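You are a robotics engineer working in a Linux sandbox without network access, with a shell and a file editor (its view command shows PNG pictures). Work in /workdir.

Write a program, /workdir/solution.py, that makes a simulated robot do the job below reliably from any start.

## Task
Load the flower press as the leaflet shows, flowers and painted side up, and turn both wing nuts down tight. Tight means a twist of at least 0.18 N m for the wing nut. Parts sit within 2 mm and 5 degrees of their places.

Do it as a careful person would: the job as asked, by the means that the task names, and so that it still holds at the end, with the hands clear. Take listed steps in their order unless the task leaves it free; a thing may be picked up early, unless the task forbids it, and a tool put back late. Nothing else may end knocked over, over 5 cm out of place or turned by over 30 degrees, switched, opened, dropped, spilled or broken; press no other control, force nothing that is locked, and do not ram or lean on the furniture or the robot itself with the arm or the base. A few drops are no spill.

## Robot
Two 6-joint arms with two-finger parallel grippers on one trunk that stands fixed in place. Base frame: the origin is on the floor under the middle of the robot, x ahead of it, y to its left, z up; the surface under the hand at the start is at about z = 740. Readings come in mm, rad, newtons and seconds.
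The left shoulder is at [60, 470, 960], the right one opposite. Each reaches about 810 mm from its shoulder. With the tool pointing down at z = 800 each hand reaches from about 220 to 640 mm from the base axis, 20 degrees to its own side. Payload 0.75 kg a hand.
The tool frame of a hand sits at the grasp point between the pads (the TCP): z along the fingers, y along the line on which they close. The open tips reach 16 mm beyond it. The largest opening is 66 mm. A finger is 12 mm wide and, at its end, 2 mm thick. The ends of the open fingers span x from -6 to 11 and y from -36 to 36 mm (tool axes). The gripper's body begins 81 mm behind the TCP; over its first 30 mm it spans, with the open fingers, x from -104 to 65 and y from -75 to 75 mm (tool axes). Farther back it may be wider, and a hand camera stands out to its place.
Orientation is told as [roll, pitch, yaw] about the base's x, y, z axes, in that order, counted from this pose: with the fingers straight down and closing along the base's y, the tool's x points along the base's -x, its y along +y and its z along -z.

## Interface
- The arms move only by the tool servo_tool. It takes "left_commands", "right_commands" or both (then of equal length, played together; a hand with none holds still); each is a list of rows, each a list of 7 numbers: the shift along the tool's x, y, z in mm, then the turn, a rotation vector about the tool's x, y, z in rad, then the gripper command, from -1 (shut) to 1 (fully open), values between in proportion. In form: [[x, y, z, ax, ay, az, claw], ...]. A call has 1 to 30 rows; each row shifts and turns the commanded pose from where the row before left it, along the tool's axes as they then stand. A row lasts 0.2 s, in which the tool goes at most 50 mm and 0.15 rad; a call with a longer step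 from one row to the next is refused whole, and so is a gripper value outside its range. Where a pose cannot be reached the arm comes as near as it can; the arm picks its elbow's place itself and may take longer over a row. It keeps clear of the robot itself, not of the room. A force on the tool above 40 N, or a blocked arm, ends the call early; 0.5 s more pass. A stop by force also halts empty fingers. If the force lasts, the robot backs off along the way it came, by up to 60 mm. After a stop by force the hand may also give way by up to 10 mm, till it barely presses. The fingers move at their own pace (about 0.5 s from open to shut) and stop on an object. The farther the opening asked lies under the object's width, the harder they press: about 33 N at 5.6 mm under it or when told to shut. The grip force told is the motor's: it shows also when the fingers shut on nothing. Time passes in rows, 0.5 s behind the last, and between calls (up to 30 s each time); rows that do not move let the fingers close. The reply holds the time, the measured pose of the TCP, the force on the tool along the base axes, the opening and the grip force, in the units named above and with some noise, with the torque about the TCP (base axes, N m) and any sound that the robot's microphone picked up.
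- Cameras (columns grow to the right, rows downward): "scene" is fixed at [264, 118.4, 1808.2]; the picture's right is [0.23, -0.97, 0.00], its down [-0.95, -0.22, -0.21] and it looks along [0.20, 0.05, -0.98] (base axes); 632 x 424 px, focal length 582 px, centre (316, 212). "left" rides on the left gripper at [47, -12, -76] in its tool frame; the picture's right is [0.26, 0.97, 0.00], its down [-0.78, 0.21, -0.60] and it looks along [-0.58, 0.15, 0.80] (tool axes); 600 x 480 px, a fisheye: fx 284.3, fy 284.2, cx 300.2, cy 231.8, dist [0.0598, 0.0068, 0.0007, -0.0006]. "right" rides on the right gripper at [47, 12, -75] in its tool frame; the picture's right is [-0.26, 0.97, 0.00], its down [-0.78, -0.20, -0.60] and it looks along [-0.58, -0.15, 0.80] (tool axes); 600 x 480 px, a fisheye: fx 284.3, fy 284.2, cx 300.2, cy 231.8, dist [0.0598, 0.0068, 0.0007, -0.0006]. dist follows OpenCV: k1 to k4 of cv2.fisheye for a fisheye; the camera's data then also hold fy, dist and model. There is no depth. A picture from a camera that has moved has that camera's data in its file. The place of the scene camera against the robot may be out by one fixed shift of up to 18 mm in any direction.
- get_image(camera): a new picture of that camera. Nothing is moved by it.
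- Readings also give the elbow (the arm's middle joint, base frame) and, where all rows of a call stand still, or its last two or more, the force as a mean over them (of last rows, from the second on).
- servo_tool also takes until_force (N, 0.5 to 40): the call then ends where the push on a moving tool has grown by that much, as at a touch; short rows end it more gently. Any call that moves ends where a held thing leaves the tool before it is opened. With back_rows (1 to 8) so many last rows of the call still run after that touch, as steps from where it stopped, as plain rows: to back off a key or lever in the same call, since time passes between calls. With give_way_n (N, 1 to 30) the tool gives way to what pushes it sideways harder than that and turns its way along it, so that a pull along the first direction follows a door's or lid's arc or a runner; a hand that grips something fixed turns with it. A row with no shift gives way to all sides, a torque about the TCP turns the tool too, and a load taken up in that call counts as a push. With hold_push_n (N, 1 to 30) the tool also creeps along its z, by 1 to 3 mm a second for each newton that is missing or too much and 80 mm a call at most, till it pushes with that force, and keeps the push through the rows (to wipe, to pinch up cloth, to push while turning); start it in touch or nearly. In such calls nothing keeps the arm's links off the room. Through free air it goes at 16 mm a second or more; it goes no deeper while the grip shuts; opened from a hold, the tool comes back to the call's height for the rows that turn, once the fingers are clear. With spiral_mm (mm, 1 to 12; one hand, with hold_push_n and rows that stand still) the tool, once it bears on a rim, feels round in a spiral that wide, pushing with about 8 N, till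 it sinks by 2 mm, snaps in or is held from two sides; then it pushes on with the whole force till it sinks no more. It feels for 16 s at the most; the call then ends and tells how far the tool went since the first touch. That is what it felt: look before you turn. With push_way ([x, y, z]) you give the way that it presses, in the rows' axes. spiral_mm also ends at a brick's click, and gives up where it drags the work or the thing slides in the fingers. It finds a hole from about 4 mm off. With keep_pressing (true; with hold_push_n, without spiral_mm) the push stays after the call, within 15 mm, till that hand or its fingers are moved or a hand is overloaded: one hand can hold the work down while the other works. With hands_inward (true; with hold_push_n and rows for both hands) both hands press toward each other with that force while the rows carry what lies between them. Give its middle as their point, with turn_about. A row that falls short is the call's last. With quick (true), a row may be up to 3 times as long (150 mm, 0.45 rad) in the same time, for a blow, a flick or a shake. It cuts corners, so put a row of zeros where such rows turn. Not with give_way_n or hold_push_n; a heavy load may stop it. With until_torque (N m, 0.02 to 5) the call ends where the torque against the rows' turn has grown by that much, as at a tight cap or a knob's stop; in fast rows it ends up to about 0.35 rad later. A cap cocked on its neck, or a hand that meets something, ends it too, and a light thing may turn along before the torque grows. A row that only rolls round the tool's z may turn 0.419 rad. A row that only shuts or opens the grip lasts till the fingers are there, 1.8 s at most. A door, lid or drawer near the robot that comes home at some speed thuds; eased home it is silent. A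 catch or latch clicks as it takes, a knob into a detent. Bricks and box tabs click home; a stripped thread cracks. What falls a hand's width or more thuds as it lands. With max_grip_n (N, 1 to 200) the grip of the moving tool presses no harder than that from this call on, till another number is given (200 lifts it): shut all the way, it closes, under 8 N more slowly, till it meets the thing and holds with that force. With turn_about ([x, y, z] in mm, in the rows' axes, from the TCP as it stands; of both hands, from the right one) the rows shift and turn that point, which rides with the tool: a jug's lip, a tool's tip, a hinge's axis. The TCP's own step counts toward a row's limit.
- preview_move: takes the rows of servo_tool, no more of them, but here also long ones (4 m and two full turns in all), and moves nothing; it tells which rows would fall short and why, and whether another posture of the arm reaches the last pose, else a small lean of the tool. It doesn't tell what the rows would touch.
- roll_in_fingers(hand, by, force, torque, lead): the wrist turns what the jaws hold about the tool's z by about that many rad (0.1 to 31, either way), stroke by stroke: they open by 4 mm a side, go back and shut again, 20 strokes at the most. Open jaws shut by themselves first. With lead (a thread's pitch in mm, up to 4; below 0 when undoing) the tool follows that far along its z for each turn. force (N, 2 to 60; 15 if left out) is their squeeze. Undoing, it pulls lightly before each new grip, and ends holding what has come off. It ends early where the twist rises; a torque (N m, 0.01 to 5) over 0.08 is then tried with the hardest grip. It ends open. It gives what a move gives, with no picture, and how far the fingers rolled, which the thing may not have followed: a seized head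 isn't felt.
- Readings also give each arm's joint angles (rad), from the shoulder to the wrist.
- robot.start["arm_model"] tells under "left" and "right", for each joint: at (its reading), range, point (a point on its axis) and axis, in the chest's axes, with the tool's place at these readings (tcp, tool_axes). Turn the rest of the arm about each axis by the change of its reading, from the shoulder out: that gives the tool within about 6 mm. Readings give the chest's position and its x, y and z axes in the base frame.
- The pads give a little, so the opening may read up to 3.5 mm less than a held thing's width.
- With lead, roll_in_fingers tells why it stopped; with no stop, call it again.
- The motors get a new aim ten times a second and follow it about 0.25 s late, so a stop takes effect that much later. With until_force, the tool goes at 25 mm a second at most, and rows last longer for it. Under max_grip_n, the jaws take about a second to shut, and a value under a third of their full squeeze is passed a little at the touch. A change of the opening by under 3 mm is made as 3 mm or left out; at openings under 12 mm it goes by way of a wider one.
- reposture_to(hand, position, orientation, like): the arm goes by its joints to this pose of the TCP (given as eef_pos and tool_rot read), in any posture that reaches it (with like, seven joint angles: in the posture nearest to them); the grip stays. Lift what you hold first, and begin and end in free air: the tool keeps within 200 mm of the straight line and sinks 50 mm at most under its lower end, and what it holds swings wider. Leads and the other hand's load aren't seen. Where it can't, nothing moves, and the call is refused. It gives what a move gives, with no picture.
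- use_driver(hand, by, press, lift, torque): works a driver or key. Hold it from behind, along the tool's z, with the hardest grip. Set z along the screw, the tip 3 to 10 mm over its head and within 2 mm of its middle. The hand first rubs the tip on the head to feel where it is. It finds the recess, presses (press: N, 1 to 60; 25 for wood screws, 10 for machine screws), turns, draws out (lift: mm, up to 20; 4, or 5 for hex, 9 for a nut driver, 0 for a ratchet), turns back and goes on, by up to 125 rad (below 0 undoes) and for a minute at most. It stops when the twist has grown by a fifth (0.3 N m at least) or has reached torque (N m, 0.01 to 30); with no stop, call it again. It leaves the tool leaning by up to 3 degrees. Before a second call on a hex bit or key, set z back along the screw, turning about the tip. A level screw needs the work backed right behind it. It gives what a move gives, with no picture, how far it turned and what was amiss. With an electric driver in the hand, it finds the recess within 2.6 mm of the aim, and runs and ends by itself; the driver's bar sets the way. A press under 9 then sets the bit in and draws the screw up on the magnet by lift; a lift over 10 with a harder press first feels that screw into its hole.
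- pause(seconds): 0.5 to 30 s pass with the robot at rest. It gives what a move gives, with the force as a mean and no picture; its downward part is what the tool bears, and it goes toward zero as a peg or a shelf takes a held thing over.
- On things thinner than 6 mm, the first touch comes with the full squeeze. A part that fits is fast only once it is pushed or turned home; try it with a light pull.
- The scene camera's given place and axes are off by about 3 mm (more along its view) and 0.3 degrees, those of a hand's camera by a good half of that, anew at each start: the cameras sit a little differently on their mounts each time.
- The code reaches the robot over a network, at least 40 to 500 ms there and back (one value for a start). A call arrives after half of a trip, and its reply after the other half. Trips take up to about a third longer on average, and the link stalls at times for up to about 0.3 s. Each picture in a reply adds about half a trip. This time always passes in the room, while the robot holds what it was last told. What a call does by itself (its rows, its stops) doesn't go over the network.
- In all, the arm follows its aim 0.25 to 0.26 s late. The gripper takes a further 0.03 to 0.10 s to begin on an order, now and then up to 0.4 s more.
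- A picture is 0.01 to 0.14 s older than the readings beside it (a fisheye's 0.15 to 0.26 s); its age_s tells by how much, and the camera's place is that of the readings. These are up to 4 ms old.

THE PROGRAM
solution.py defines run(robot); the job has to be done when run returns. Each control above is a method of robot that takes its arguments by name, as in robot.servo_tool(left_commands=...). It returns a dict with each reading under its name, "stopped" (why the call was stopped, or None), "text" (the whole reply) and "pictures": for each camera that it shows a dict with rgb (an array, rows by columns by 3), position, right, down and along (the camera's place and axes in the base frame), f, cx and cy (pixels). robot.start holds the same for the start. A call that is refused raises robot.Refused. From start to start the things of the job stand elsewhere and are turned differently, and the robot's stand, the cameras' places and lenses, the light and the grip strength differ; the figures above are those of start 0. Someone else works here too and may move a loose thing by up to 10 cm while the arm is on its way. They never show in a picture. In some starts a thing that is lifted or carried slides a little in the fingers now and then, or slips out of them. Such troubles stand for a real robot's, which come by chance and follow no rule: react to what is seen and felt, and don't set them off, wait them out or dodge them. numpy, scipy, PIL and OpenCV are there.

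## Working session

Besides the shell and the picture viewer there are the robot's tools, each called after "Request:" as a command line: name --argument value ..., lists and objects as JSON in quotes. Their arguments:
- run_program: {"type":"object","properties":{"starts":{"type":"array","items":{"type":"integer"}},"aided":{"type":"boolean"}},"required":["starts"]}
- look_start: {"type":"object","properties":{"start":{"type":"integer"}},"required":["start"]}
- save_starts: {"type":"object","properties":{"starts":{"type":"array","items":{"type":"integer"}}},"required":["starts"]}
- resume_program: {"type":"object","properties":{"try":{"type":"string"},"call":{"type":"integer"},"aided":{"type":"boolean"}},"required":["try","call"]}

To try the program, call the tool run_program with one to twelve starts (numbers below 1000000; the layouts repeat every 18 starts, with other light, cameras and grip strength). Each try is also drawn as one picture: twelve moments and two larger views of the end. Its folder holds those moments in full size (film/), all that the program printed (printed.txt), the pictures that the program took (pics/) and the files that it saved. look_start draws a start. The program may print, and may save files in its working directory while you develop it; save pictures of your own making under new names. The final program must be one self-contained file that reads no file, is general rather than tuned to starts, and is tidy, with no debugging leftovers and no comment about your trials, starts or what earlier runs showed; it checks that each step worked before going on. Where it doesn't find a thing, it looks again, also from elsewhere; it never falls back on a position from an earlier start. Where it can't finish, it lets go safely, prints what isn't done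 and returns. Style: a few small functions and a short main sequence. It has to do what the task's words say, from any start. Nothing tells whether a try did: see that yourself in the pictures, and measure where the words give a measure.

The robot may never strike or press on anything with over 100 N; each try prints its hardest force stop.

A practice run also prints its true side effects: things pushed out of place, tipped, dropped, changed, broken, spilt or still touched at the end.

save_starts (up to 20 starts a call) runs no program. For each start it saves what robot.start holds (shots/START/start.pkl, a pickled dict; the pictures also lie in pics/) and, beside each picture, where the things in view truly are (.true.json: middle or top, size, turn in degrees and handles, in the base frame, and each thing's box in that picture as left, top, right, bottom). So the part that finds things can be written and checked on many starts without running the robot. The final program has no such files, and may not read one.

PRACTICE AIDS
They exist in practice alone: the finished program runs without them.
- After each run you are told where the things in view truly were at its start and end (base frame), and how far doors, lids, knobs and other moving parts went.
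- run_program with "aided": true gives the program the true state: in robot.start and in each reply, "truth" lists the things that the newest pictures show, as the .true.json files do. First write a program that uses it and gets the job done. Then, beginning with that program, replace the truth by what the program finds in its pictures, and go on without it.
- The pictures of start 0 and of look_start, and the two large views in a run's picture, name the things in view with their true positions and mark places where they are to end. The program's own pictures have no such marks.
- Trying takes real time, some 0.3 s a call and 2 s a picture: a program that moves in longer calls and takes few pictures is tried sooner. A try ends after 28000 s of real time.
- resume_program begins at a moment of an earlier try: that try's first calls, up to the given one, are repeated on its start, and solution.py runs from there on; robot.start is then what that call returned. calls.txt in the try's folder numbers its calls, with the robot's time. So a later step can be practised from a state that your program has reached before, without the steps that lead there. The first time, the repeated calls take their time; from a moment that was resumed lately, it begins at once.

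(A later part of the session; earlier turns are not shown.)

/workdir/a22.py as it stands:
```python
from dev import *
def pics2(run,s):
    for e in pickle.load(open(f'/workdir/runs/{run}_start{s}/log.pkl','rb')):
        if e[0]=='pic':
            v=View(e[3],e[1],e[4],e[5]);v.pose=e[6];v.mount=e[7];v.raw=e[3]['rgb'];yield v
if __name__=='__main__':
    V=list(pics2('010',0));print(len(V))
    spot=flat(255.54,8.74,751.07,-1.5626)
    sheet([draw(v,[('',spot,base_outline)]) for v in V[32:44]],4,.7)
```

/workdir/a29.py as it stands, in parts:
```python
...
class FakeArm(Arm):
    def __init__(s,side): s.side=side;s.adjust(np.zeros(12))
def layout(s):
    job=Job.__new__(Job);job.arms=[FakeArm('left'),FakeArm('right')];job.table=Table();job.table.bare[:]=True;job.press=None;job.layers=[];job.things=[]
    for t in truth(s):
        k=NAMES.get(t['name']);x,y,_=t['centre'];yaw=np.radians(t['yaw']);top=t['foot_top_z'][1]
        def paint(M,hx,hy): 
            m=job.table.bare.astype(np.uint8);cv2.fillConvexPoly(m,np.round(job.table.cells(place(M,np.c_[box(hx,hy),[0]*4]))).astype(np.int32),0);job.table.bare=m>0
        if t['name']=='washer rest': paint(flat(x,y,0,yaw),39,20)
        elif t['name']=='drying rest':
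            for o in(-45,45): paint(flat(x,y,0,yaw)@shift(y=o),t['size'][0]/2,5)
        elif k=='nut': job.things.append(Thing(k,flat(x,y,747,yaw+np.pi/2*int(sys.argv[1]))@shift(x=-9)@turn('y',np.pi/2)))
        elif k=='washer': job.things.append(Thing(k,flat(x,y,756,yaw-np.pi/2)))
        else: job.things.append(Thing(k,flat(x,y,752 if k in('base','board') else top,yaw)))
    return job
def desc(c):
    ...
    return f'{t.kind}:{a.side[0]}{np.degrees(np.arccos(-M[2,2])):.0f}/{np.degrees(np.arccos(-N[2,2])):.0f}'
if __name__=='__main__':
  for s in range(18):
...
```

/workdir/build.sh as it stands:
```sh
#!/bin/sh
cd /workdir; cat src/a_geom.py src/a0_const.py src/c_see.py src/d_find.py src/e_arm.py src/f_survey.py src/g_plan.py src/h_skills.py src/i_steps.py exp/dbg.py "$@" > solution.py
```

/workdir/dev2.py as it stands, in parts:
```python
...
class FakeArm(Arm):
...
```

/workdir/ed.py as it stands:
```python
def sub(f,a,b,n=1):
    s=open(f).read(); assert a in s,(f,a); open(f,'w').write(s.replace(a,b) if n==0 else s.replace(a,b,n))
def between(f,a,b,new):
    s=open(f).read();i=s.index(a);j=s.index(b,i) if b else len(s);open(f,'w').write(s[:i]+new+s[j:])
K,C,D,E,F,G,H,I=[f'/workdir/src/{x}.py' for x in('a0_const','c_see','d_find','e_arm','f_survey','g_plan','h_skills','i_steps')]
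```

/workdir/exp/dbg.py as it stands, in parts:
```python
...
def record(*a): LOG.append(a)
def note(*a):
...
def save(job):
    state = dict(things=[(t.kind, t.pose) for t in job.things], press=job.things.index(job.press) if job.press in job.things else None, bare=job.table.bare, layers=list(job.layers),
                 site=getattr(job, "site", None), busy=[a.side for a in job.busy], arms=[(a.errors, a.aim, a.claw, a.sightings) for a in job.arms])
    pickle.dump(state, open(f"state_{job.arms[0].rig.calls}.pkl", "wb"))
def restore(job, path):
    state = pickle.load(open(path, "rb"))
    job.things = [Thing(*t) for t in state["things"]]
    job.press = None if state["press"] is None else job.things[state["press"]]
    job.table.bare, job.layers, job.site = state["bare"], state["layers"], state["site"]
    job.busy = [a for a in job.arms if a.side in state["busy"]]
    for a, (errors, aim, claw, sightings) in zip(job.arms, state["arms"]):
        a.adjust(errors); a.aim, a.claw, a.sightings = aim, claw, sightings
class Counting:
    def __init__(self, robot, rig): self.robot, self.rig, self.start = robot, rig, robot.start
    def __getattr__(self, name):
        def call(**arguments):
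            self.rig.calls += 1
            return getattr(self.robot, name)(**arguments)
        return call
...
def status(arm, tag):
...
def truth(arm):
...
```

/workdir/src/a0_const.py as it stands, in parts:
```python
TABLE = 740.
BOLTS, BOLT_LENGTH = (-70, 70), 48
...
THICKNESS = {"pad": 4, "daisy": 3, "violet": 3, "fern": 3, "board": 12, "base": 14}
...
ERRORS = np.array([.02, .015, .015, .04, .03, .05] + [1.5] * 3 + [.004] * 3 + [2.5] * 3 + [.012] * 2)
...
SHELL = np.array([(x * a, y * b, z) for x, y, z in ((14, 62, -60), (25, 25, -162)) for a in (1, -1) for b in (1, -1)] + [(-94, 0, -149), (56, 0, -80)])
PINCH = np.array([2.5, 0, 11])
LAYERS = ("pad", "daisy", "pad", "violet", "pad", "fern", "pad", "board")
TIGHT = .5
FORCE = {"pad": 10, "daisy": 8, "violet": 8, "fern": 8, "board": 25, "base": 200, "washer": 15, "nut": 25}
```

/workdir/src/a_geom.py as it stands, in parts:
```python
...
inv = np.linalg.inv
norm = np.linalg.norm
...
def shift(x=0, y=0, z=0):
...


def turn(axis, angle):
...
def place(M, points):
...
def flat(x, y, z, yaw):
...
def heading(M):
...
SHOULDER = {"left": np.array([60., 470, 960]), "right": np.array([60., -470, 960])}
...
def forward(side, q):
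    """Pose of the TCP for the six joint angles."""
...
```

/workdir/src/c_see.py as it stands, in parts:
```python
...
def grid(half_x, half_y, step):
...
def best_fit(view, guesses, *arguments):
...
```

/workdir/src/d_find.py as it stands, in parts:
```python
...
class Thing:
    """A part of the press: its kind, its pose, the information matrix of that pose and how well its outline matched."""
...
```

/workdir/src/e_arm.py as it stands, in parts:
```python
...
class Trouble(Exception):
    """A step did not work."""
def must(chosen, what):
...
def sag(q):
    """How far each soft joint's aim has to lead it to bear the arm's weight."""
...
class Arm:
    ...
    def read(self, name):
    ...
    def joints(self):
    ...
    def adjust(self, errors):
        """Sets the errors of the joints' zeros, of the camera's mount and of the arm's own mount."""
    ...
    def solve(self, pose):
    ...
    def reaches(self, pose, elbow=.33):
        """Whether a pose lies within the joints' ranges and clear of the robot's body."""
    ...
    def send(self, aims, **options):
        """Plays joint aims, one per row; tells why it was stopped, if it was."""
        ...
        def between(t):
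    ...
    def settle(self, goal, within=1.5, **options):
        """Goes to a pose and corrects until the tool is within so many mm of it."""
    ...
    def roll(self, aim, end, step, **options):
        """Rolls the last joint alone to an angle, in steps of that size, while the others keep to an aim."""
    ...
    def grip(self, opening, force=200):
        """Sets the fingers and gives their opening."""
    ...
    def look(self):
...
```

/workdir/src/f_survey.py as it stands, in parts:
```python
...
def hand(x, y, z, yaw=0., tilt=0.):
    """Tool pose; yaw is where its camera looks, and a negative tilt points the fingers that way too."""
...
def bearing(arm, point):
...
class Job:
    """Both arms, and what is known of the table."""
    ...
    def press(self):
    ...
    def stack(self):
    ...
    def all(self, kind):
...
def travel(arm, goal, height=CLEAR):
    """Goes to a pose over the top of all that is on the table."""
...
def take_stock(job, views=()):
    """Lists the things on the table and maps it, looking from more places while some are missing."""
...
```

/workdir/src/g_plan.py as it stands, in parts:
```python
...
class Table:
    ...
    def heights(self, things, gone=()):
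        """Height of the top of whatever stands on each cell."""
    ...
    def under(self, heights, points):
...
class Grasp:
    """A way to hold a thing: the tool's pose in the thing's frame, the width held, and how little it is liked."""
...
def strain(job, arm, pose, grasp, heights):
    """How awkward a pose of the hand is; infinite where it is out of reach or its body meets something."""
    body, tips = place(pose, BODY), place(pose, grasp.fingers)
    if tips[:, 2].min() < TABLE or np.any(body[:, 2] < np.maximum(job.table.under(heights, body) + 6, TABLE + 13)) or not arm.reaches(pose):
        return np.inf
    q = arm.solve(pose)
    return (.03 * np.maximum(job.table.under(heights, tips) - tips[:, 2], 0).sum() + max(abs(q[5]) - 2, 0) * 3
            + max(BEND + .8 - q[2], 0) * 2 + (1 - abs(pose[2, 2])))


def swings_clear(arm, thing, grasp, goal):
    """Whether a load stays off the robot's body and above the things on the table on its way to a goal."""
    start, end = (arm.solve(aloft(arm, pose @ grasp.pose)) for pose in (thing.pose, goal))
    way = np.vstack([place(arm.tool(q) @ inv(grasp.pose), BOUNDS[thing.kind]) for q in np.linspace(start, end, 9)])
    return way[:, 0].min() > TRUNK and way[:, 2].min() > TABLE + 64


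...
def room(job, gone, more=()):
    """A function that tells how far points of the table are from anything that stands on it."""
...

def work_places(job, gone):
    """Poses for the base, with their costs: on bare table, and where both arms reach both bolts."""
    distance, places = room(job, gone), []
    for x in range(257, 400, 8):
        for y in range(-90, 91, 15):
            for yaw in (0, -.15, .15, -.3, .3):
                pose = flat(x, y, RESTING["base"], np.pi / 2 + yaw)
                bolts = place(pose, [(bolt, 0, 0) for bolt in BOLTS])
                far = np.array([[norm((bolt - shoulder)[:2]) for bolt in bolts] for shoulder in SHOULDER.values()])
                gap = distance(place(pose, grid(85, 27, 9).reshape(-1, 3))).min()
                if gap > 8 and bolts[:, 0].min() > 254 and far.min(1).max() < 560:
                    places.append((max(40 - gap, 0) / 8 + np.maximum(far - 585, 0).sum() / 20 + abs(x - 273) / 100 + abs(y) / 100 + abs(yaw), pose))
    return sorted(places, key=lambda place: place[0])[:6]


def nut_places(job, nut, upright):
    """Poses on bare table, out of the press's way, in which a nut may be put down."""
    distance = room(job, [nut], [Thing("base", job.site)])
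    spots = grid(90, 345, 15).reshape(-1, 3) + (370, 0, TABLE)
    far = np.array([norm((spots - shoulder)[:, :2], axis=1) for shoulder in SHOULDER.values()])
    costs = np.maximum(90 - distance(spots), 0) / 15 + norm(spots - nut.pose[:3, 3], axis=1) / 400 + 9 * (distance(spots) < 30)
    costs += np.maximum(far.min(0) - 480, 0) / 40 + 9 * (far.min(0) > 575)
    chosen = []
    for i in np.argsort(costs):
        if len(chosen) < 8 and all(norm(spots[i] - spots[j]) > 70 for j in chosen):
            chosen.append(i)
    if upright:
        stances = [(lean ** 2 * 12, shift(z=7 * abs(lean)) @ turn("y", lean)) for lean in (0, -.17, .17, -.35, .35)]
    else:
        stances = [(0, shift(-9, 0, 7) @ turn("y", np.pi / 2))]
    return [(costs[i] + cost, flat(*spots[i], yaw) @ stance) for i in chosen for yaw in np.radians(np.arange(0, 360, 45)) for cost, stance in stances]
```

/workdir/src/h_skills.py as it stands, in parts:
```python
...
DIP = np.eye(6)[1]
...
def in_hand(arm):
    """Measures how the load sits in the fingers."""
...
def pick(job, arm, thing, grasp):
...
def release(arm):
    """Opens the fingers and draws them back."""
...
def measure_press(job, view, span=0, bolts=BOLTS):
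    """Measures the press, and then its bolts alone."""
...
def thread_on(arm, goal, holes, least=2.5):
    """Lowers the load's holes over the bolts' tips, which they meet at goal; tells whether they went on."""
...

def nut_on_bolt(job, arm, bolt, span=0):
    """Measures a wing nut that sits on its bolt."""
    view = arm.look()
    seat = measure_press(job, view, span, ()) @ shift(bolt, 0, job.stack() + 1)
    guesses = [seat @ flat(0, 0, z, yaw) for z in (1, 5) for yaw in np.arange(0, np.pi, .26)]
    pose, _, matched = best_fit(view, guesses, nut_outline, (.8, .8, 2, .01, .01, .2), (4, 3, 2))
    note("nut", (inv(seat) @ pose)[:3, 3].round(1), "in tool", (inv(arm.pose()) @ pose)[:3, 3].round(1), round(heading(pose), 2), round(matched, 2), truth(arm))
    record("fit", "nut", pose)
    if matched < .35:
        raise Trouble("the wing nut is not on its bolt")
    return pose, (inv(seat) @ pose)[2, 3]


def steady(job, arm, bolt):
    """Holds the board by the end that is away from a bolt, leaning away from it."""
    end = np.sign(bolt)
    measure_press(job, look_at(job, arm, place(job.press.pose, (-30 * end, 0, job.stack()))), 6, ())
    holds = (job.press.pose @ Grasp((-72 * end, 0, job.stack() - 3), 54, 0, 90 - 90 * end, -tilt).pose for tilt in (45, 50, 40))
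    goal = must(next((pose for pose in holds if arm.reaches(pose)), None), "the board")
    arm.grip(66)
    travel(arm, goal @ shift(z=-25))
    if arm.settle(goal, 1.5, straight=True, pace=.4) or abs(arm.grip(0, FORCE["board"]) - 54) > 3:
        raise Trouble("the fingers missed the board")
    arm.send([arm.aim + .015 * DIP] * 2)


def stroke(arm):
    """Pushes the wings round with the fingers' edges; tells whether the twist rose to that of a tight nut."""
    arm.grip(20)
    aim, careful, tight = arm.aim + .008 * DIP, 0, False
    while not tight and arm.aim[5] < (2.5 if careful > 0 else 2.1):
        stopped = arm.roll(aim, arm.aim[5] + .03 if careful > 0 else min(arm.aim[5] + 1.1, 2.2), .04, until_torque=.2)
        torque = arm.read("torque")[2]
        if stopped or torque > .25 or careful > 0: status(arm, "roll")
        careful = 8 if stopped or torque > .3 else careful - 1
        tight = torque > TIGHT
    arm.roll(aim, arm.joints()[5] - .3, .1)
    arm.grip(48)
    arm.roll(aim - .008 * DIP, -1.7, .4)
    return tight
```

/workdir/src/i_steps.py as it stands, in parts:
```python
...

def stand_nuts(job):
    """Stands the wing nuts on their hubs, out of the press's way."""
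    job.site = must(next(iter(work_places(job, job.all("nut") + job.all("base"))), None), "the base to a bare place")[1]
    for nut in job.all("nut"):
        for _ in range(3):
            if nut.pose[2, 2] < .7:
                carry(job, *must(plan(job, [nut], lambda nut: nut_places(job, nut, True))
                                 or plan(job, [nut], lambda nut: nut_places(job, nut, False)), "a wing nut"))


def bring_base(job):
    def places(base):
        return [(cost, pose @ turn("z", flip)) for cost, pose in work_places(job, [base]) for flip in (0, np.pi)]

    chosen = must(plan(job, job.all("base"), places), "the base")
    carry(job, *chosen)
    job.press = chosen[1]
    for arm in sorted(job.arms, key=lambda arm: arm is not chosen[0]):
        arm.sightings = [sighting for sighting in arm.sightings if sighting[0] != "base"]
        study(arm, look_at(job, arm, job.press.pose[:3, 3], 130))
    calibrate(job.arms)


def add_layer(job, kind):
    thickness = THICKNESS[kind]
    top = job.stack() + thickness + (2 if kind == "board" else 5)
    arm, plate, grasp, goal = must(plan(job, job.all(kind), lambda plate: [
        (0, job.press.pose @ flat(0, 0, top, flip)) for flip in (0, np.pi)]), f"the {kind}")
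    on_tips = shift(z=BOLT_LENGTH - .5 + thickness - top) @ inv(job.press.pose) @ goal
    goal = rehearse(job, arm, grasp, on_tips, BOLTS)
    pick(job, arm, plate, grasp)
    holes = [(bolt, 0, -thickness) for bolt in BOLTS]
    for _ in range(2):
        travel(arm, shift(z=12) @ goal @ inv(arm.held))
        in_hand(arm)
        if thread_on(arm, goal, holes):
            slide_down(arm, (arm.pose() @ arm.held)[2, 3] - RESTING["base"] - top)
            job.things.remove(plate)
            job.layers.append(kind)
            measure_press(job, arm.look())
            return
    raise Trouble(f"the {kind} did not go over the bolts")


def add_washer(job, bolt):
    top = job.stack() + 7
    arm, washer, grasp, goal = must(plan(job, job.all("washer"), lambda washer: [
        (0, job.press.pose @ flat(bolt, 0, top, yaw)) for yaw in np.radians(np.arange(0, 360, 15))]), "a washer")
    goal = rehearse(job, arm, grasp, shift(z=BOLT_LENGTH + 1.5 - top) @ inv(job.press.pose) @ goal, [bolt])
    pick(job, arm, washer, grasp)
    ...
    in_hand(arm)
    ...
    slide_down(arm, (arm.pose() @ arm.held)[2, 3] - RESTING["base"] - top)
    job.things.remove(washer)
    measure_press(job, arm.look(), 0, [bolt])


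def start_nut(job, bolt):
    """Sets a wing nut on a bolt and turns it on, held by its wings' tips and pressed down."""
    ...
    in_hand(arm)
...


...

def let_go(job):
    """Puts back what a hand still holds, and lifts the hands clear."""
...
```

```bash
cd /workdir && python - <<'E'
from ed import *
sub(G,'np.maximum(job.table.under(heights, tips) - tips[:, 2], 0)','np.maximum(np.minimum(job.table.under(heights, tips), TABLE + 20) - tips[:, 2], 0)')
sub(G,'far.min(1).max() < 560','far[(0, 1), (1, 0)].max() < 565')
between(G,'def nut_places',None,'''def nut_places(job, nut, upright, arms):
    """Poses on bare table, out of the press's way and near one of some arms, in which a nut may be put down."""
    distance = room(job, [nut], [Thing("base", job.site)])
    spots = grid(90, 345, 15).reshape(-1, 3) + (370, 0, TABLE)
    far = np.min([norm((spots - SHOULDER[arm.side])[:, :2], axis=1) for arm in arms], 0)
    costs = np.maximum(90 - distance(spots), 0) / 15 + norm(spots - nut.pose[:3, 3], axis=1) / 400 + np.maximum(far - 480, 0) / 40
    chosen = []
    for i in np.argsort(costs):
        if len(chosen) < 8 and far[i] < 575 and distance(spots[i:i + 1]) > 30 and all(norm(spots[i] - spots[j]) > 70 for j in chosen):
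            chosen.append(i)
    if upright:
        stances = [(lean ** 2 * 12, shift(z=7 * abs(np.sin(lean))) @ turn("y", lean)) for lean in (0, -.2, .2, -.4, .4, -.55, .55)]
    else:
        stances = [(0, shift(-9, 0, 7) @ turn("y", np.pi / 2))]
    return [(costs[i] + cost, flat(*spots[i], yaw) @ stance) for i in chosen for yaw in np.radians(np.arange(0, 360, 45)) for cost, stance in stances]
''')
between(H,'def nut_on_bolt','def steady','''def nut_on_bolt(job, arm, bolt):
    """Measures a wing nut that sits on its bolt."""
    view = arm.look()
    seat = measure_press(job, view, 4, ()) @ shift(bolt, 0, job.stack() + 1 + max(STROKES - job.strokes[bolt], 0) / 2)
    guesses = [seat @ turn("z", yaw) for yaw in np.arange(0, np.pi, .2)]
    pose, _, matched = best_fit(view, guesses, nut_outline, (1, 1, .5, .01, .01, .2), (5, 3, 2))
    note("nut", (inv(seat) @ pose)[:3, 3].round(1), "in tool", (inv(arm.pose()) @ pose)[:3, 3].round(1), round(heading(pose), 2), round(matched, 2), truth(arm))
    record("fit", "nut", pose)
    if matched < .3:
        raise Trouble("the wing nut is not on its bolt")
    return pose


''')
between(H,'def stroke(',None,'''def stroke(arm, step):
    """Pushes the wings round with the fingers' edges; tells whether the twist rose to that of a tight nut."""
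    arm.grip(20)
    aim, careful, tight = arm.aim + .008 * DIP, 0, False
    while not tight and arm.aim[5] < (2.5 if careful > 0 else 2.1):
        stopped = arm.roll(aim, arm.aim[5] + .03 if careful > 0 else min(arm.aim[5] + 15 * step, 2.2), step, until_torque=.17)
        torque = arm.read("torque")[2]
        if stopped or torque > .25: status(arm, "roll")
        careful = 6 if stopped or torque > .3 else careful - 1
        tight = torque > TIGHT
    arm.roll(aim, arm.joints()[5] - .3, .1)
    arm.grip(48)
    arm.roll(aim - .008 * DIP, -1.7, .4)
    return tight
''')
sub(K,'TIGHT = .5','TIGHT, STROKES = .5, 12')
between(I,'def stand_nuts','def add_layer','''def stand_nuts(job):
    """Stands the wing nuts on their hubs, out of the press's way."""
    for nut in job.all("nut"):
        for _ in range(3):
            if nut.pose[2, 2] < .7:
                carry(job, *must(plan(job, [nut], lambda nut: nut_places(job, nut, True, job.arms))
                                 or plan(job, [nut], lambda nut: nut_places(job, nut, False, job.arms)), "a wing nut"))


def clear_site(job):
    """Chooses where the press is to be loaded, and gets the wing nuts ready beside it."""
    job.site = must(next(iter(work_places(job, job.all("nut") + [job.press])), None), "the base to a bare place")[1]
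    stand_nuts(job)


def bring_base(job):
    """Carries the base, by a bolt, to where both hands reach it well, and calibrates both arms on it."""
    def places(base):
        return [(cost + (1 - flip * pose[:3, 0] @ base.pose[:3, 0]) / 2, pose @ turn("z", np.arccos(flip)))
                for cost, pose in work_places(job, [base]) for flip in (1, -1)]

    chosen = must(plan(job, [job.press], places), "the base")
    carry(job, *chosen)
    job.site = job.press.pose
    for arm in sorted(job.arms, key=lambda arm: arm is not chosen[0]):
        arm.sightings = [sighting for sighting in arm.sightings if sighting[0] != "base"]
        study(arm, look_at(job, arm, job.press.pose[:3, 3], 130))
    calibrate(job.arms)


''')
sub(I,'''    job.things.remove(washer)
''','''    job.things.remove(washer)
    job.washers.append(bolt)
''')
between(I,'def start_nut','def let_go','''def nut_to_bolt(job, bolt):
    """A plan to bring a standing wing nut to a bolt with the hand upright."""
    holds = [Grasp((PINCH[0] * side, 0, 12), 34, 0, 90 + 90 * side) for side in (1, -1)]
    goals = [(0, job.press.pose @ flat(bolt, 0, BOLT_LENGTH, yaw)) for yaw in np.radians(np.arange(0, 360, 30))]
    return plan(job, job.all("nut"), lambda nut: goals, lambda nut: holds)


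def sides(job, bolt):
    """The arm on a bolt's side, and the other one."""
    return job.arms[::1 if job.press.pose[1, 0] * bolt > 0 else -1]


def start_nut(job, bolt):
    """Sets a wing nut on a bolt and turns it on, held by its wings' tips and pressed down."""
    stand_nuts(job)
    if not nut_to_bolt(job, bolt):
        carry(job, *must(plan(job, job.all("nut"), lambda nut: nut_places(job, nut, True, sides(job, bolt)[:1])), "a wing nut"))
    arm, nut, grasp, goal = must(nut_to_bolt(job, bolt), "a wing nut")
    goal = goal @ turn("z", arm.solve(goal @ grasp.pose)[5] + 2.4)
    goal = rehearse(job, arm, grasp, inv(job.press.pose) @ goal, [bolt])
    pick(job, arm, nut, grasp)
    travel(arm, shift(z=12) @ goal @ inv(arm.held))
    in_hand(arm)
    if not thread_on(arm, goal, [(0, 0, 0)], 1):
        raise Trouble("the wing nut did not go onto its bolt")
    q = arm.joints()
    arm.roll(q + sag(q) + .025 * DIP, 2.5, .1)
    status(arm, "started")
    arm.send([arm.joints() + sag(arm.joints())] * 2)
    release(arm)
    job.things.remove(nut)
    job.strokes[bolt] = 0
    nut_on_bolt(job, arm, bolt)


def tighten(job, bolt):
    """Turns a wing nut down with the hand on its side, while the other hand keeps the press from turning along."""
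    arm, other = sides(job, bolt)
    steady(job, other, bolt)
    job.busy = [arm, other]
    seat = place(job.press.pose, (bolt, 0, job.stack() + 2))
    arm.grip(48)
    travel(arm, hand(*seat + (0, 0, 50), bearing(arm, seat) + 1.7))
    for _ in range(STROKES + 8):
        nut, left = nut_on_bolt(job, arm, bolt), STROKES - job.strokes[bolt]
        across = (hand(*nut[:2, 3], seat[2] + 20 + max(left / 2 - 3, 0), heading(nut) + quarter) for quarter in (-np.pi / 2, np.pi / 2))
        if arm.settle(min(across, key=lambda pose: abs(arm.solve(pose)[5] + 1.1)), 1.5, straight=True, pace=.6):
            raise Trouble("the hand was stopped on its way to the wing nut")
        job.strokes[bolt] += 1
        if stroke(arm, .14 if left > 3 else .04):
            note("TIGHT after", job.strokes[bolt])
            if left > 4:
                raise Trouble("the wing nut stuck before it was down")
            return let_go(job)
    raise Trouble("the wing nut did not come tight")


''')
open('/workdir/src/j_main.py','w').write('''

def attempt(job, step, *arguments):
    """Does a step; where it goes wrong, frees the hands, looks over the table anew and tries again."""
    for again in range(4):
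        note("STEP", step.__name__, *arguments, "t", job.arms[0].rig.reply["time"], "call", job.arms[0].rig.calls)
        save(job)
        try:
            if again:
                take_stock(job)
            step(job, *arguments)
            return True
        except (Trouble, job.arms[0].rig.robot.Refused) as why:
            note("TROUBLE", why)
            print(f"Trouble: {why}.")
            let_go(job)
    return False


def main(robot):
    job = Job(robot)
    steps = [("look over the table", survey), ("stand the wing nuts up", clear_site), ("bring the base", bring_base)]
    steps += [(f"lay on the {kind}", add_layer, kind) for kind in LAYERS]
    steps += [("put on a washer", add_washer, bolt) for bolt in BOLTS]
    steps += [(name, step, bolt) for name, step in (("start a wing nut", start_nut), ("tighten a wing nut", tighten)) for bolt in BOLTS]
    while steps and attempt(job, *steps[0][1:]):
        steps.pop(0)
    print("Not done: " + "; ".join(step[0] for step in steps) if steps else "The press is loaded and both wing nuts are tight.")
''')
f='/workdir/exp/dbg.py'
sub(f,'''press=job.things.index(job.press) if job.press in job.things else None, ''','washers=list(job.washers), strokes=dict(job.strokes), ')
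sub(f,'''    job.press = None if state["press"] is None else job.things[state["press"]]
''','''    job.washers, job.strokes = state.get("washers", []), state.get("strokes", {})
''')
sub(f,'''    def __getattr__(self, name):
''','''    def __getattr__(self, name):
        if name == "Refused": return self.robot.Refused
''')
open('/workdir/build.sh','w').write('''#!/bin/sh
cd /workdir; cat src/a_geom.py src/a0_const.py src/c_see.py src/d_find.py src/e_arm.py src/f_survey.py src/g_plan.py src/h_skills.py src/i_steps.py src/j_main.py exp/dbg.py "$@" > solution.py
''')
open('/workdir/exp/all.py','w').write('\n\nbody = main\n')
sub('/workdir/ed.py',"K,C,D,E,F,G,H,I=","K,C,D,E,F,G,H,I,J=");sub('/workdir/ed.py',"'i_steps')","'i_steps','j_main')")
f='/workdir/a29.py'
sub(f,'s.adjust(np.zeros(12))','s.adjust(0*ERRORS)')
sub(f,'job.press=None;','')
sub(f,"752 if k in('base','board') else top","754 if k=='base' else 752 if k=='board' else top")
between(f,"if __name__",None,'''class Done(Exception): pass
def carry(job,*c):
    out.append(desc(c)+str(c[3][:2,3].round().astype(int)));t=c[1];job.table.bare|=job.table.heights([],[t])<=TABLE
    t.pose=flat(*c[3][:2,3],TABLE,heading(c[3])) if t.kind=='nut' and c[3][2,2]>.7 else c[3]
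def rehearse(job,arm,grasp,goal,bolts): raise Done
def study(*a): pass
def look_at(*a): pass
def calibrate(*a): pass
_plan=plan
def plan(*a):
    global last
    last=_plan(*a);return last
if __name__=='__main__':
  for s in eval(sys.argv[2]):
    job=layout(s);t0=time.time();out=[]
    for a in job.arms: a.sightings=[]
    steps=[(clear_site,),(bring_base,),*[(add_layer,k) for k in LAYERS],*[(add_washer,b) for b in BOLTS],*[(start_nut,b) for b in BOLTS]]
    for st,*a in steps:
        try: st(job,*a)
        except Trouble as e: out.append(f'FAIL {st.__name__}')
        except Done:
            c=last;job.things.remove(c[1])
            if st is add_layer: job.layers.append(a[0])
            if not desc(c).endswith('0/0') or desc(c)[-4].isdigit() or st is start_nut: out.append(desc(c))
    for b in BOLTS:
        e=np.sign(b);o=sides(job,b)[1]
        out.append('hold'+''.join('+-'[not o.reaches(job.press.pose@Grasp((-72*e,0,34),54,0,90-90*e,-t).pose)] for t in(45,50,40)))
    print(s,*out,f'{time.time()-t0:.0f}s',flush=True)
''')
E
./build.sh exp/all.py; (timeout 550 python a29.py 1 'range(9)' > o1 2>&1 &) ; timeout 550 python a29.py 1 'range(9,18)' > o2 2>&1; sleep 10; cat o1 o2
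```

```text
0 nut:r40/39[ 355 -330] nut:l45/34[280 195] FAIL bring_base FAIL add_layer fern:l20/20 FAIL add_layer FAIL add_layer washer:l20/20 nut:l0/0 nut:r40/40[280 195] FAIL start_nut hold--- hold--- 2s
1 nut:l25/54[ 280 -180] nut:l40/39[280 180] FAIL bring_base pad:r10/10 daisy:r10/10 FAIL add_layer FAIL add_layer FAIL add_layer fern:r10/10 FAIL add_layer board:r10/10 washer:l20/20 washer:l10/10 nut:l0/0[280 180] FAIL start_nut nut:r0/0[ 280 -180] FAIL start_nut hold-++ hold--- 3s
2 nut:r40/39[ 400 -135] nut:l20/47[355 240] FAIL bring_base pad:l21/21 FAIL add_layer pad:l21/21 violet:l21/21 pad:l21/21 FAIL add_layer FAIL add_layer FAIL add_layer washer:l20/20 washer:l30/30 nut:l0/0[355 240] FAIL start_nut nut:r0/0[ 400 -135] FAIL start_nut hold--- hold--- 2s
3 nut:l40/39[385 120] nut:l25/54[ 325 -180] FAIL bring_base pad:l20/20 daisy:r28/28 pad:l20/20 violet:l20/20 pad:l20/20 fern:r28/28 pad:r28/28 board:r28/28 washer:l10/10 FAIL add_washer nut:r0/0[ 325 -180] FAIL start_nut nut:l0/0[385 120] FAIL start_nut hold--- hold+++ 3s
4 nut:l40/50[ 400 -135] nut:l40/39[340 210] FAIL bring_base pad:r36/36 daisy:r36/36 FAIL add_layer FAIL add_layer FAIL add_layer fern:r36/36 FAIL add_layer board:r36/36 washer:l30/30 FAIL add_washer nut:r0/0[ 400 -135] FAIL start_nut nut:l0/0[340 210] FAIL start_nut hold--- hold+-+ 2s
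5 nut:l40/50[ 295 -180] nut:r50/29[ 310 -285] FAIL bring_base pad:l10/10 daisy:r20/20 pad:l10/10 violet:l10/10 pad:l10/10 fern:r20/20 pad:r20/20 board:r20/20 washer:r10/10 nut:r0/0[ 295 -180] FAIL start_nut nut:l35/35[445 210] nut:l0/0 hold+++ hold+++ 3s
6 nut:l40/50[ 385 -135] nut:r35/44[370 150] FAIL bring_base FAIL add_layer FAIL add_layer FAIL add_layer FAIL add_layer FAIL add_layer FAIL add_layer FAIL add_layer FAIL add_layer washer:l30/30 washer:l20/20 nut:l0/0[370 150] FAIL start_nut nut:r0/0[ 385 -135] FAIL start_nut hold+++ hold--- 3s
7 nut:l45/45[ 391 -144] nut:r20/38[ 385 -150] nut:r40/39[ 280 -180] FAIL bring_base daisy:r10/10 fern:r10/10 pad:r10/10 board:r10/10 washer:l10/10 nut:r0/0[ 400 -150] FAIL start_nut nut:l35/24[355 285] nut:l0/0 hold+++ hold+++ 4s
8 nut:l25/54[ 325 -180] nut:l30/37[310 180] FAIL bring_base pad:r20/20 daisy:r20/20 pad:l28/28 violet:l28/28 pad:l21/21 fern:r20/20 pad:l21/21 board:r20/20 washer:r10/10 washer:r30/30 nut:l0/0[310 180] FAIL start_nut nut:r0/0[ 325 -180] FAIL start_nut hold--- hold+++ 3s
9 FAIL clear_site FAIL bring_base pad:l10/10 daisy:r10/10 pad:l10/10 violet:l10/10 pad:l10/10 fern:r10/10 pad:r10/10 FAIL start_nut FAIL start_nut hold+++ hold+++ 2s
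10 nut:r10/10[ 271 -180] nut:r40/39[ 385 -105] nut:l15/52[ 280 -180] FAIL bring_base FAIL add_layer FAIL add_layer FAIL add_layer FAIL add_layer washer:l20/20 nut:r0/0[ 280 -180] FAIL start_nut nut:l40/40[325 315] nut:l0/0 hold+++ hold--- 3s
11 nut:l40/50[ 370 -150] nut:l50/50[ 280 -201] nut:r40/39[ 280 -210] FAIL bring_base FAIL add_layer fern:l28/28 FAIL add_layer FAIL add_layer nut:r30/30[280 150] nut:l0/0 nut:r0/0[ 280 -210] FAIL start_nut hold--- hold+++ 3s
12 nut:r40/50[295 180] nut:l25/54[ 400 -135] FAIL bring_base FAIL add_layer FAIL add_layer FAIL add_layer FAIL add_layer FAIL add_layer FAIL add_layer FAIL add_layer FAIL add_layer washer:l20/20 washer:l30/30 nut:l0/0[295 180] FAIL start_nut nut:r0/0[ 400 -135] FAIL start_nut hold--- hold--- 3s
13 nut:l40/50[ 385 -135] nut:l40/39[310 180] FAIL bring_base FAIL add_layer FAIL add_layer FAIL add_layer FAIL add_layer FAIL add_layer FAIL add_layer FAIL add_layer FAIL add_layer washer:l20/20 FAIL add_washer nut:l0/0[310 180] FAIL start_nut nut:r0/0[ 385 -135] FAIL start_nut hold--- hold--- 2s
14 FAIL clear_site FAIL bring_base daisy:l13/13 fern:l10/10 FAIL add_layer FAIL add_layer washer:l10/10 FAIL start_nut FAIL start_nut hold--- hold+++ 2s
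15 nut:l35/44[325 345] nut:l35/44[430 180] FAIL bring_base daisy:l36/36 fern:l10/10 pad:r29/29 board:l10/10 washer:l20/20 nut:l0/0 nut:l0/0[445 210] FAIL start_nut hold--- hold+++ 2s
16 nut:r25/42[ 325 -195] nut:r5/53[280 150] FAIL bring_base pad:r20/20 daisy:r20/20 FAIL add_layer FAIL add_layer FAIL add_layer fern:r20/20 FAIL add_layer board:r20/20 washer:r10/10 washer:l20/20 nut:r0/0[ 325 -195] FAIL start_nut nut:l0/0[280 225] FAIL start_nut hold--- hold+++ 2s
17 FAIL clear_site FAIL bring_base pad:l10/10 FAIL add_layer pad:l10/10 violet:l10/10 pad:l10/10 FAIL add_layer FAIL add_layer FAIL add_layer washer:l20/20 FAIL start_nut FAIL start_nut hold-+- hold+++ 2s
```

```bash
cd /workdir && sed -i 's/way\[:, 2\].min() > TABLE + 64/way[:, 2].min() > TABLE + 45/' src/g_plan.py && ./build.sh exp/all.py; (timeout 550 python a29.py 1 'range(9)' > o1 2>&1 &) ; timeout 550 python a29.py 1 'range(9,18)' > o2 2>&1; sleep 5; cat o1 o2
```

```text
0 nut:r40/39[ 355 -330] nut:l40/39[280 195] base:l15/15[257   0] daisy:r10/10 fern:l20/20 nut:r0/0 nut:l0/0 hold+++ hold+++ 1s
1 nut:l25/54[ 280 -180] nut:l40/39[280 180] base:r15/15[273   0] nut:l0/0 nut:r0/0 hold+++ hold+++ 1s
2 nut:r40/39[ 400 -135] nut:l15/52[ 280 -180] base:l15/15[273   0] daisy:r10/10 fern:r10/10 nut:r0/0 nut:r0/0 hold+++ hold+++ 1s
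3 nut:l40/39[385 120] nut:l40/50[ 325 -180] base:l15/15[257   0] fern:r10/10 nut:l0/0 nut:r0/0 hold+++ hold+++ 1s
4 nut:l40/50[ 400 -135] nut:l25/54[ 295 -180] base:r30/30[273   0] fern:r10/10 washer:l10/10 nut:r0/0 nut:r0/0 hold+++ hold+++ 1s
5 nut:l40/50[ 295 -180] nut:r50/40[ 310 -285] base:l0/0[273   0] nut:r0/0 nut:r0/0 hold+++ hold+++ 1s
6 nut:l40/50[ 385 -135] nut:r35/44[370 150] base:r42/42[273   0] fern:r10/10 washer:l10/10 nut:l0/0 nut:r0/0 hold+++ hold+++ 1s
7 nut:l45/45[ 391 -144] nut:r20/38[ 385 -150] nut:r40/39[ 280 -180] base:l0/0[273   0] daisy:r10/10 fern:r10/10 washer:l10/10 nut:r0/0 nut:r0/0 hold+++ hold+++ 1s
8 nut:l40/50[ 325 -180] nut:l25/42[310 180] base:r15/15[273   0] nut:l0/0 nut:r0/0 hold+++ hold+++ 1s
9 FAIL clear_site base:l0/0[265   0] nut:r40/40[ 406 -180] nut:r40/39[ 400 -180] nut:l40/39[415 165] nut:l0/0 nut:r0/0 hold+++ hold--- 1s
10 nut:r10/10[ 271 -180] nut:r40/39[ 385 -105] nut:l25/54[ 280 -180] base:l0/0[273   0] daisy:r10/10 fern:r21/21 nut:r0/0 nut:r0/0 hold+++ hold+++ 1s
11 nut:l40/50[ 370 -150] nut:l50/50[ 280 -201] nut:r40/39[ 280 -210] base:l0/0[273   0] daisy:r10/10 fern:r20/20 nut:r0/0 nut:r0/0 hold+++ hold+++ 1s
12 nut:r40/50[295 180] nut:l25/54[ 400 -135] base:l30/30[273   0] fern:r20/20 board:r10/10 nut:l0/0 nut:r0/0 hold+++ hold+++ 1s
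13 nut:l40/50[ 385 -135] nut:l40/39[310 180] base:l30/30[281   0] daisy:r10/10 fern:r10/10 washer:l10/10 nut:l0/0 nut:r0/0 hold+++ hold+++ 1s
14 FAIL clear_site base:l0/0[273   0] fern:l10/10 nut:l40/40[346 210] nut:l40/39[340 210] nut:l40/40[376 351] nut:l40/39[370 345] nut:l0/0 nut:l0/0 hold+++ hold+++ 2s
15 nut:l35/44[325 345] nut:l35/44[430 180] base:l0/0[265  30] nut:l0/0 nut:l0/0 hold+++ hold--- 1s
16 nut:r25/42[ 325 -195] nut:r5/53[280 150] base:r15/15[273   0] nut:r0/0 nut:l0/0 hold+++ hold+++ 1s
17 FAIL clear_site base:l0/0[257  15] board:r10/10 washer:l10/10 nut:l50/40[460 225] nut:l40/39[310 195] nut:l0/0 nut:l0/0 hold+++ hold+++ 1s
```

```bash
cd /workdir && cat > a54.py <<'E'
from dev2 import *
arms=[FakeArm('left'),FakeArm('right')]
for x,y,yaw in [(257,0,0),(265,0,.15),(265,0,-.15),(273,0,.3),(273,0,-.3),(265,30,0),(273,60,0),(273,90,0),(273,-60,0),(330,0,0),(330,60,-.3),(330,60,.3)]:
    P=flat(x,y,754,np.pi/2+yaw);o=arms[0];out=[]
    for flip,t in((0,-45),(0,-35),(0,-55),(180,40)):
        M=P@Grasp((72,0,34),54,0,180+flip,t).pose;q=o.solve(M);xx,_,z=place(forward('left',q),SHELL).T
        out.append(f"{'+-'[not o.reaches(M)]}{q[2:].round(1)}{np.min(xx+.5*np.maximum(z-806,0)):.0f}")
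    print(x,y,yaw,*out)
import pickle
m=pickle.load(open('/workdir/shots/8/start.pkl','rb'))['arm_model']['left'];print(m['range'],m['at'])
E
python a54.py
```

```text
257 0 0 +[ 2.2 -1.9  0.5  2.5]207 +[ 2.1 -1.4  0.3  1.9]212 +[ 2.3 -2.2  0.7  2.8]202 +[ 2.2 -1.7  0.4 -0.9]208
265 0 0.15 -[ 2.3 -2.3  0.4  2.7]196 +[ 2.2 -1.6  0.2  1.9]202 -[ 2.3 -2.5  0.7  2.9]190 -[ 2.2 -2.1  0.3 -0.7]197
265 0 -0.15 +[ 2.1 -1.6  0.6  2.3]235 +[ 2.  -1.2  0.5  1.9]239 +[ 2.2 -1.8  0.8  2.6]231 +[ 2.1 -1.4  0.5 -1. ]236
273 0 0.3 -[ 2.3 -2.7  0.4  2.9]187 -[ 2.2 -1.9  0.1  2.1]194 -[ 2.4 -2.8  0.7  3. ]180 -[ 2.3 -2.6  0.2 -0.4]188
273 0 -0.3 +[ 2.  -1.3  0.7  2.2]264 +[ 1.9 -1.   0.6  1.9]267 +[ 2.  -1.6  0.9  2.5]261 +[ 2.  -1.2  0.7 -1.1]265
265 30 0 +[ 2.3 -1.9  0.5  2.5]215 +[ 2.2 -1.4  0.4  2. ]220 +[ 2.3 -2.1  0.8  2.8]210 +[ 2.3 -1.7  0.4 -0.8]216
273 60 0 +[ 2.4 -1.9  0.6  2.6]223 +[ 2.3 -1.4  0.4  2.1]228 +[ 2.4 -2.   0.8  2.8]218 +[ 2.3 -1.7  0.5 -0.7]224
273 90 0 +[ 2.4 -1.8  0.6  2.6]223 +[ 2.4 -1.5  0.4  2.2]228 +[ 2.5 -2.   0.9  2.9]218 +[ 2.4 -1.7  0.5 -0.7]224
273 -60 0 +[ 2.  -1.8  0.4  2.2]223 +[ 1.9 -1.1  0.4  1.5]228 +[ 2.1 -2.1  0.6  2.6]218 +[ 2.  -1.5  0.4 -1.2]224
330 0 0 +[ 2.  -1.6  0.5  2.2]280 +[ 1.9 -1.1  0.5  1.7]285 +[ 2.1 -1.9  0.7  2.6]275 +[ 2.  -1.4  0.5 -1.1]281
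330 60 -0.3 +[ 1.9 -1.2  0.8  2.3]321 +[ 1.9 -0.9  0.7  2. ]324 +[ 1.9 -1.4  1.   2.5]318 +[ 1.9 -1.1  0.8 -1. ]322
330 60 0.3 +[ 2.3 -2.3  0.5  2.7]244 +[ 2.3 -1.7  0.3  2.1]251 -[ 2.4 -2.5  0.7  2.9]237 +[ 2.3 -2.1  0.4 -0.6]245
[[-3.05433, 3.05433], [-1.81514, 1.22173], [0.0, 0.0], [0.03491, 3.10669], [-3.05433, 3.05433], [-1.8326, 2.19911], [-3.05433, 3.05433]] [0.94422, 0.48311, 0.0, 0.99588, 0.00052, 1.67621, 0.94178]
```

```bash
cd /workdir && python - <<'E'
from ed import *
sub(G,'def work_places','''def end_hold(arm, press):
    """A pose in which an arm holds the loaded press by the end on its side, leaning outward; None if there is none."""
    end = np.sign(press[1, 0]) * arm.sign
    poses = (press @ Grasp((75 * end, 0, STACK - 3), 54, 0, 90 + 90 * end, -tilt).pose for tilt in (45, 49, 42))
    return next((pose for pose in poses if arm.reaches(pose)), None)


def work_places''')
sub(G,'''    return sorted(places, key=lambda place: place[0])[:6]''','''    places.sort(key=lambda place: place[0])
    return [(cost, pose) for cost, pose in places[:60] if all(end_hold(arm, shift(-8) @ pose) is not None for arm in job.arms)][:6]''')
sub(K,'FORCE = {','STACK = sum(THICKNESS[kind] for kind in LAYERS)\nFORCE = {')
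between(H,'def steady','    arm.grip(66)\n    travel(arm, goal @ shift(z=-25))','''def steady(job, arm):
    """Holds the painted board by its end."""
    measure_press(job, look_at(job, arm, job.press.pose[:3, 3] + (0, 30 * arm.sign, STACK)), 6, ())
    goal = must(end_hold(arm, job.press.pose), "hold of the press")
''')
sub(I,'steady(job, other, bolt)','steady(job, other)')
between(I,'def stand_nuts','def bring_base','''def stand_nuts(job):
    """Stands the wing nuts that can be reached on their hubs, out of the press's way."""
    for nut in job.all("nut") * 3:
        chosen = nut.pose[2, 2] < .7 and (plan(job, [nut], lambda nut: nut_places(job, nut, True, job.arms))
                                          or plan(job, [nut], lambda nut: nut_places(job, nut, False, job.arms)))
        if chosen:
            carry(job, *chosen)


def clear_site(job):
    """Chooses where the press is to be loaded, and gets the wing nuts ready beside it."""
    job.site = must(next(iter(work_places(job, job.all("nut") + [job.press])), None), "the base to a bare place")[1]
    stand_nuts(job)


''')
sub(I,'job.all("nut") * 3:','[nut for nut in job.all("nut") for _ in range(3)]:')
f='/workdir/a29.py'
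between(f,"    for b in BOLTS:\n        e=np","    print(s,*out","    out.append('hold'+''.join('+-'[end_hold(a,job.press.pose) is None] for a in job.arms))\n")
E
./build.sh exp/all.py; (timeout 550 python a29.py 1 'range(9)' > o1 2>&1 &) ; timeout 550 python a29.py 1 'range(9,18)' > o2 2>&1; sleep 5; cat o1 o2 | cut -c1-220
```

```text
Traceback (most recent call last):
  File "/workdir/a29.py", line 43, in <module>
    try: st(job,*a)
         ~~^^^^^^^^
  File "<string>", line 1089, in clear_site
  File "<string>", line 867, in work_places
  File "<string>", line 867, in <genexpr>
  File "<string>", line 849, in end_hold
AttributeError: 'FakeArm' object has no attribute 'sign'
Traceback (most recent call last):
  File "/workdir/a29.py", line 43, in <module>
    try: st(job,*a)
         ~~^^^^^^^^
  File "<string>", line 1089, in clear_site
  File "<string>", line 867, in work_places
  File "<string>", line 867, in <genexpr>
  File "<string>", line 849, in end_hold
AttributeError: 'FakeArm' object has no attribute 'sign'
```

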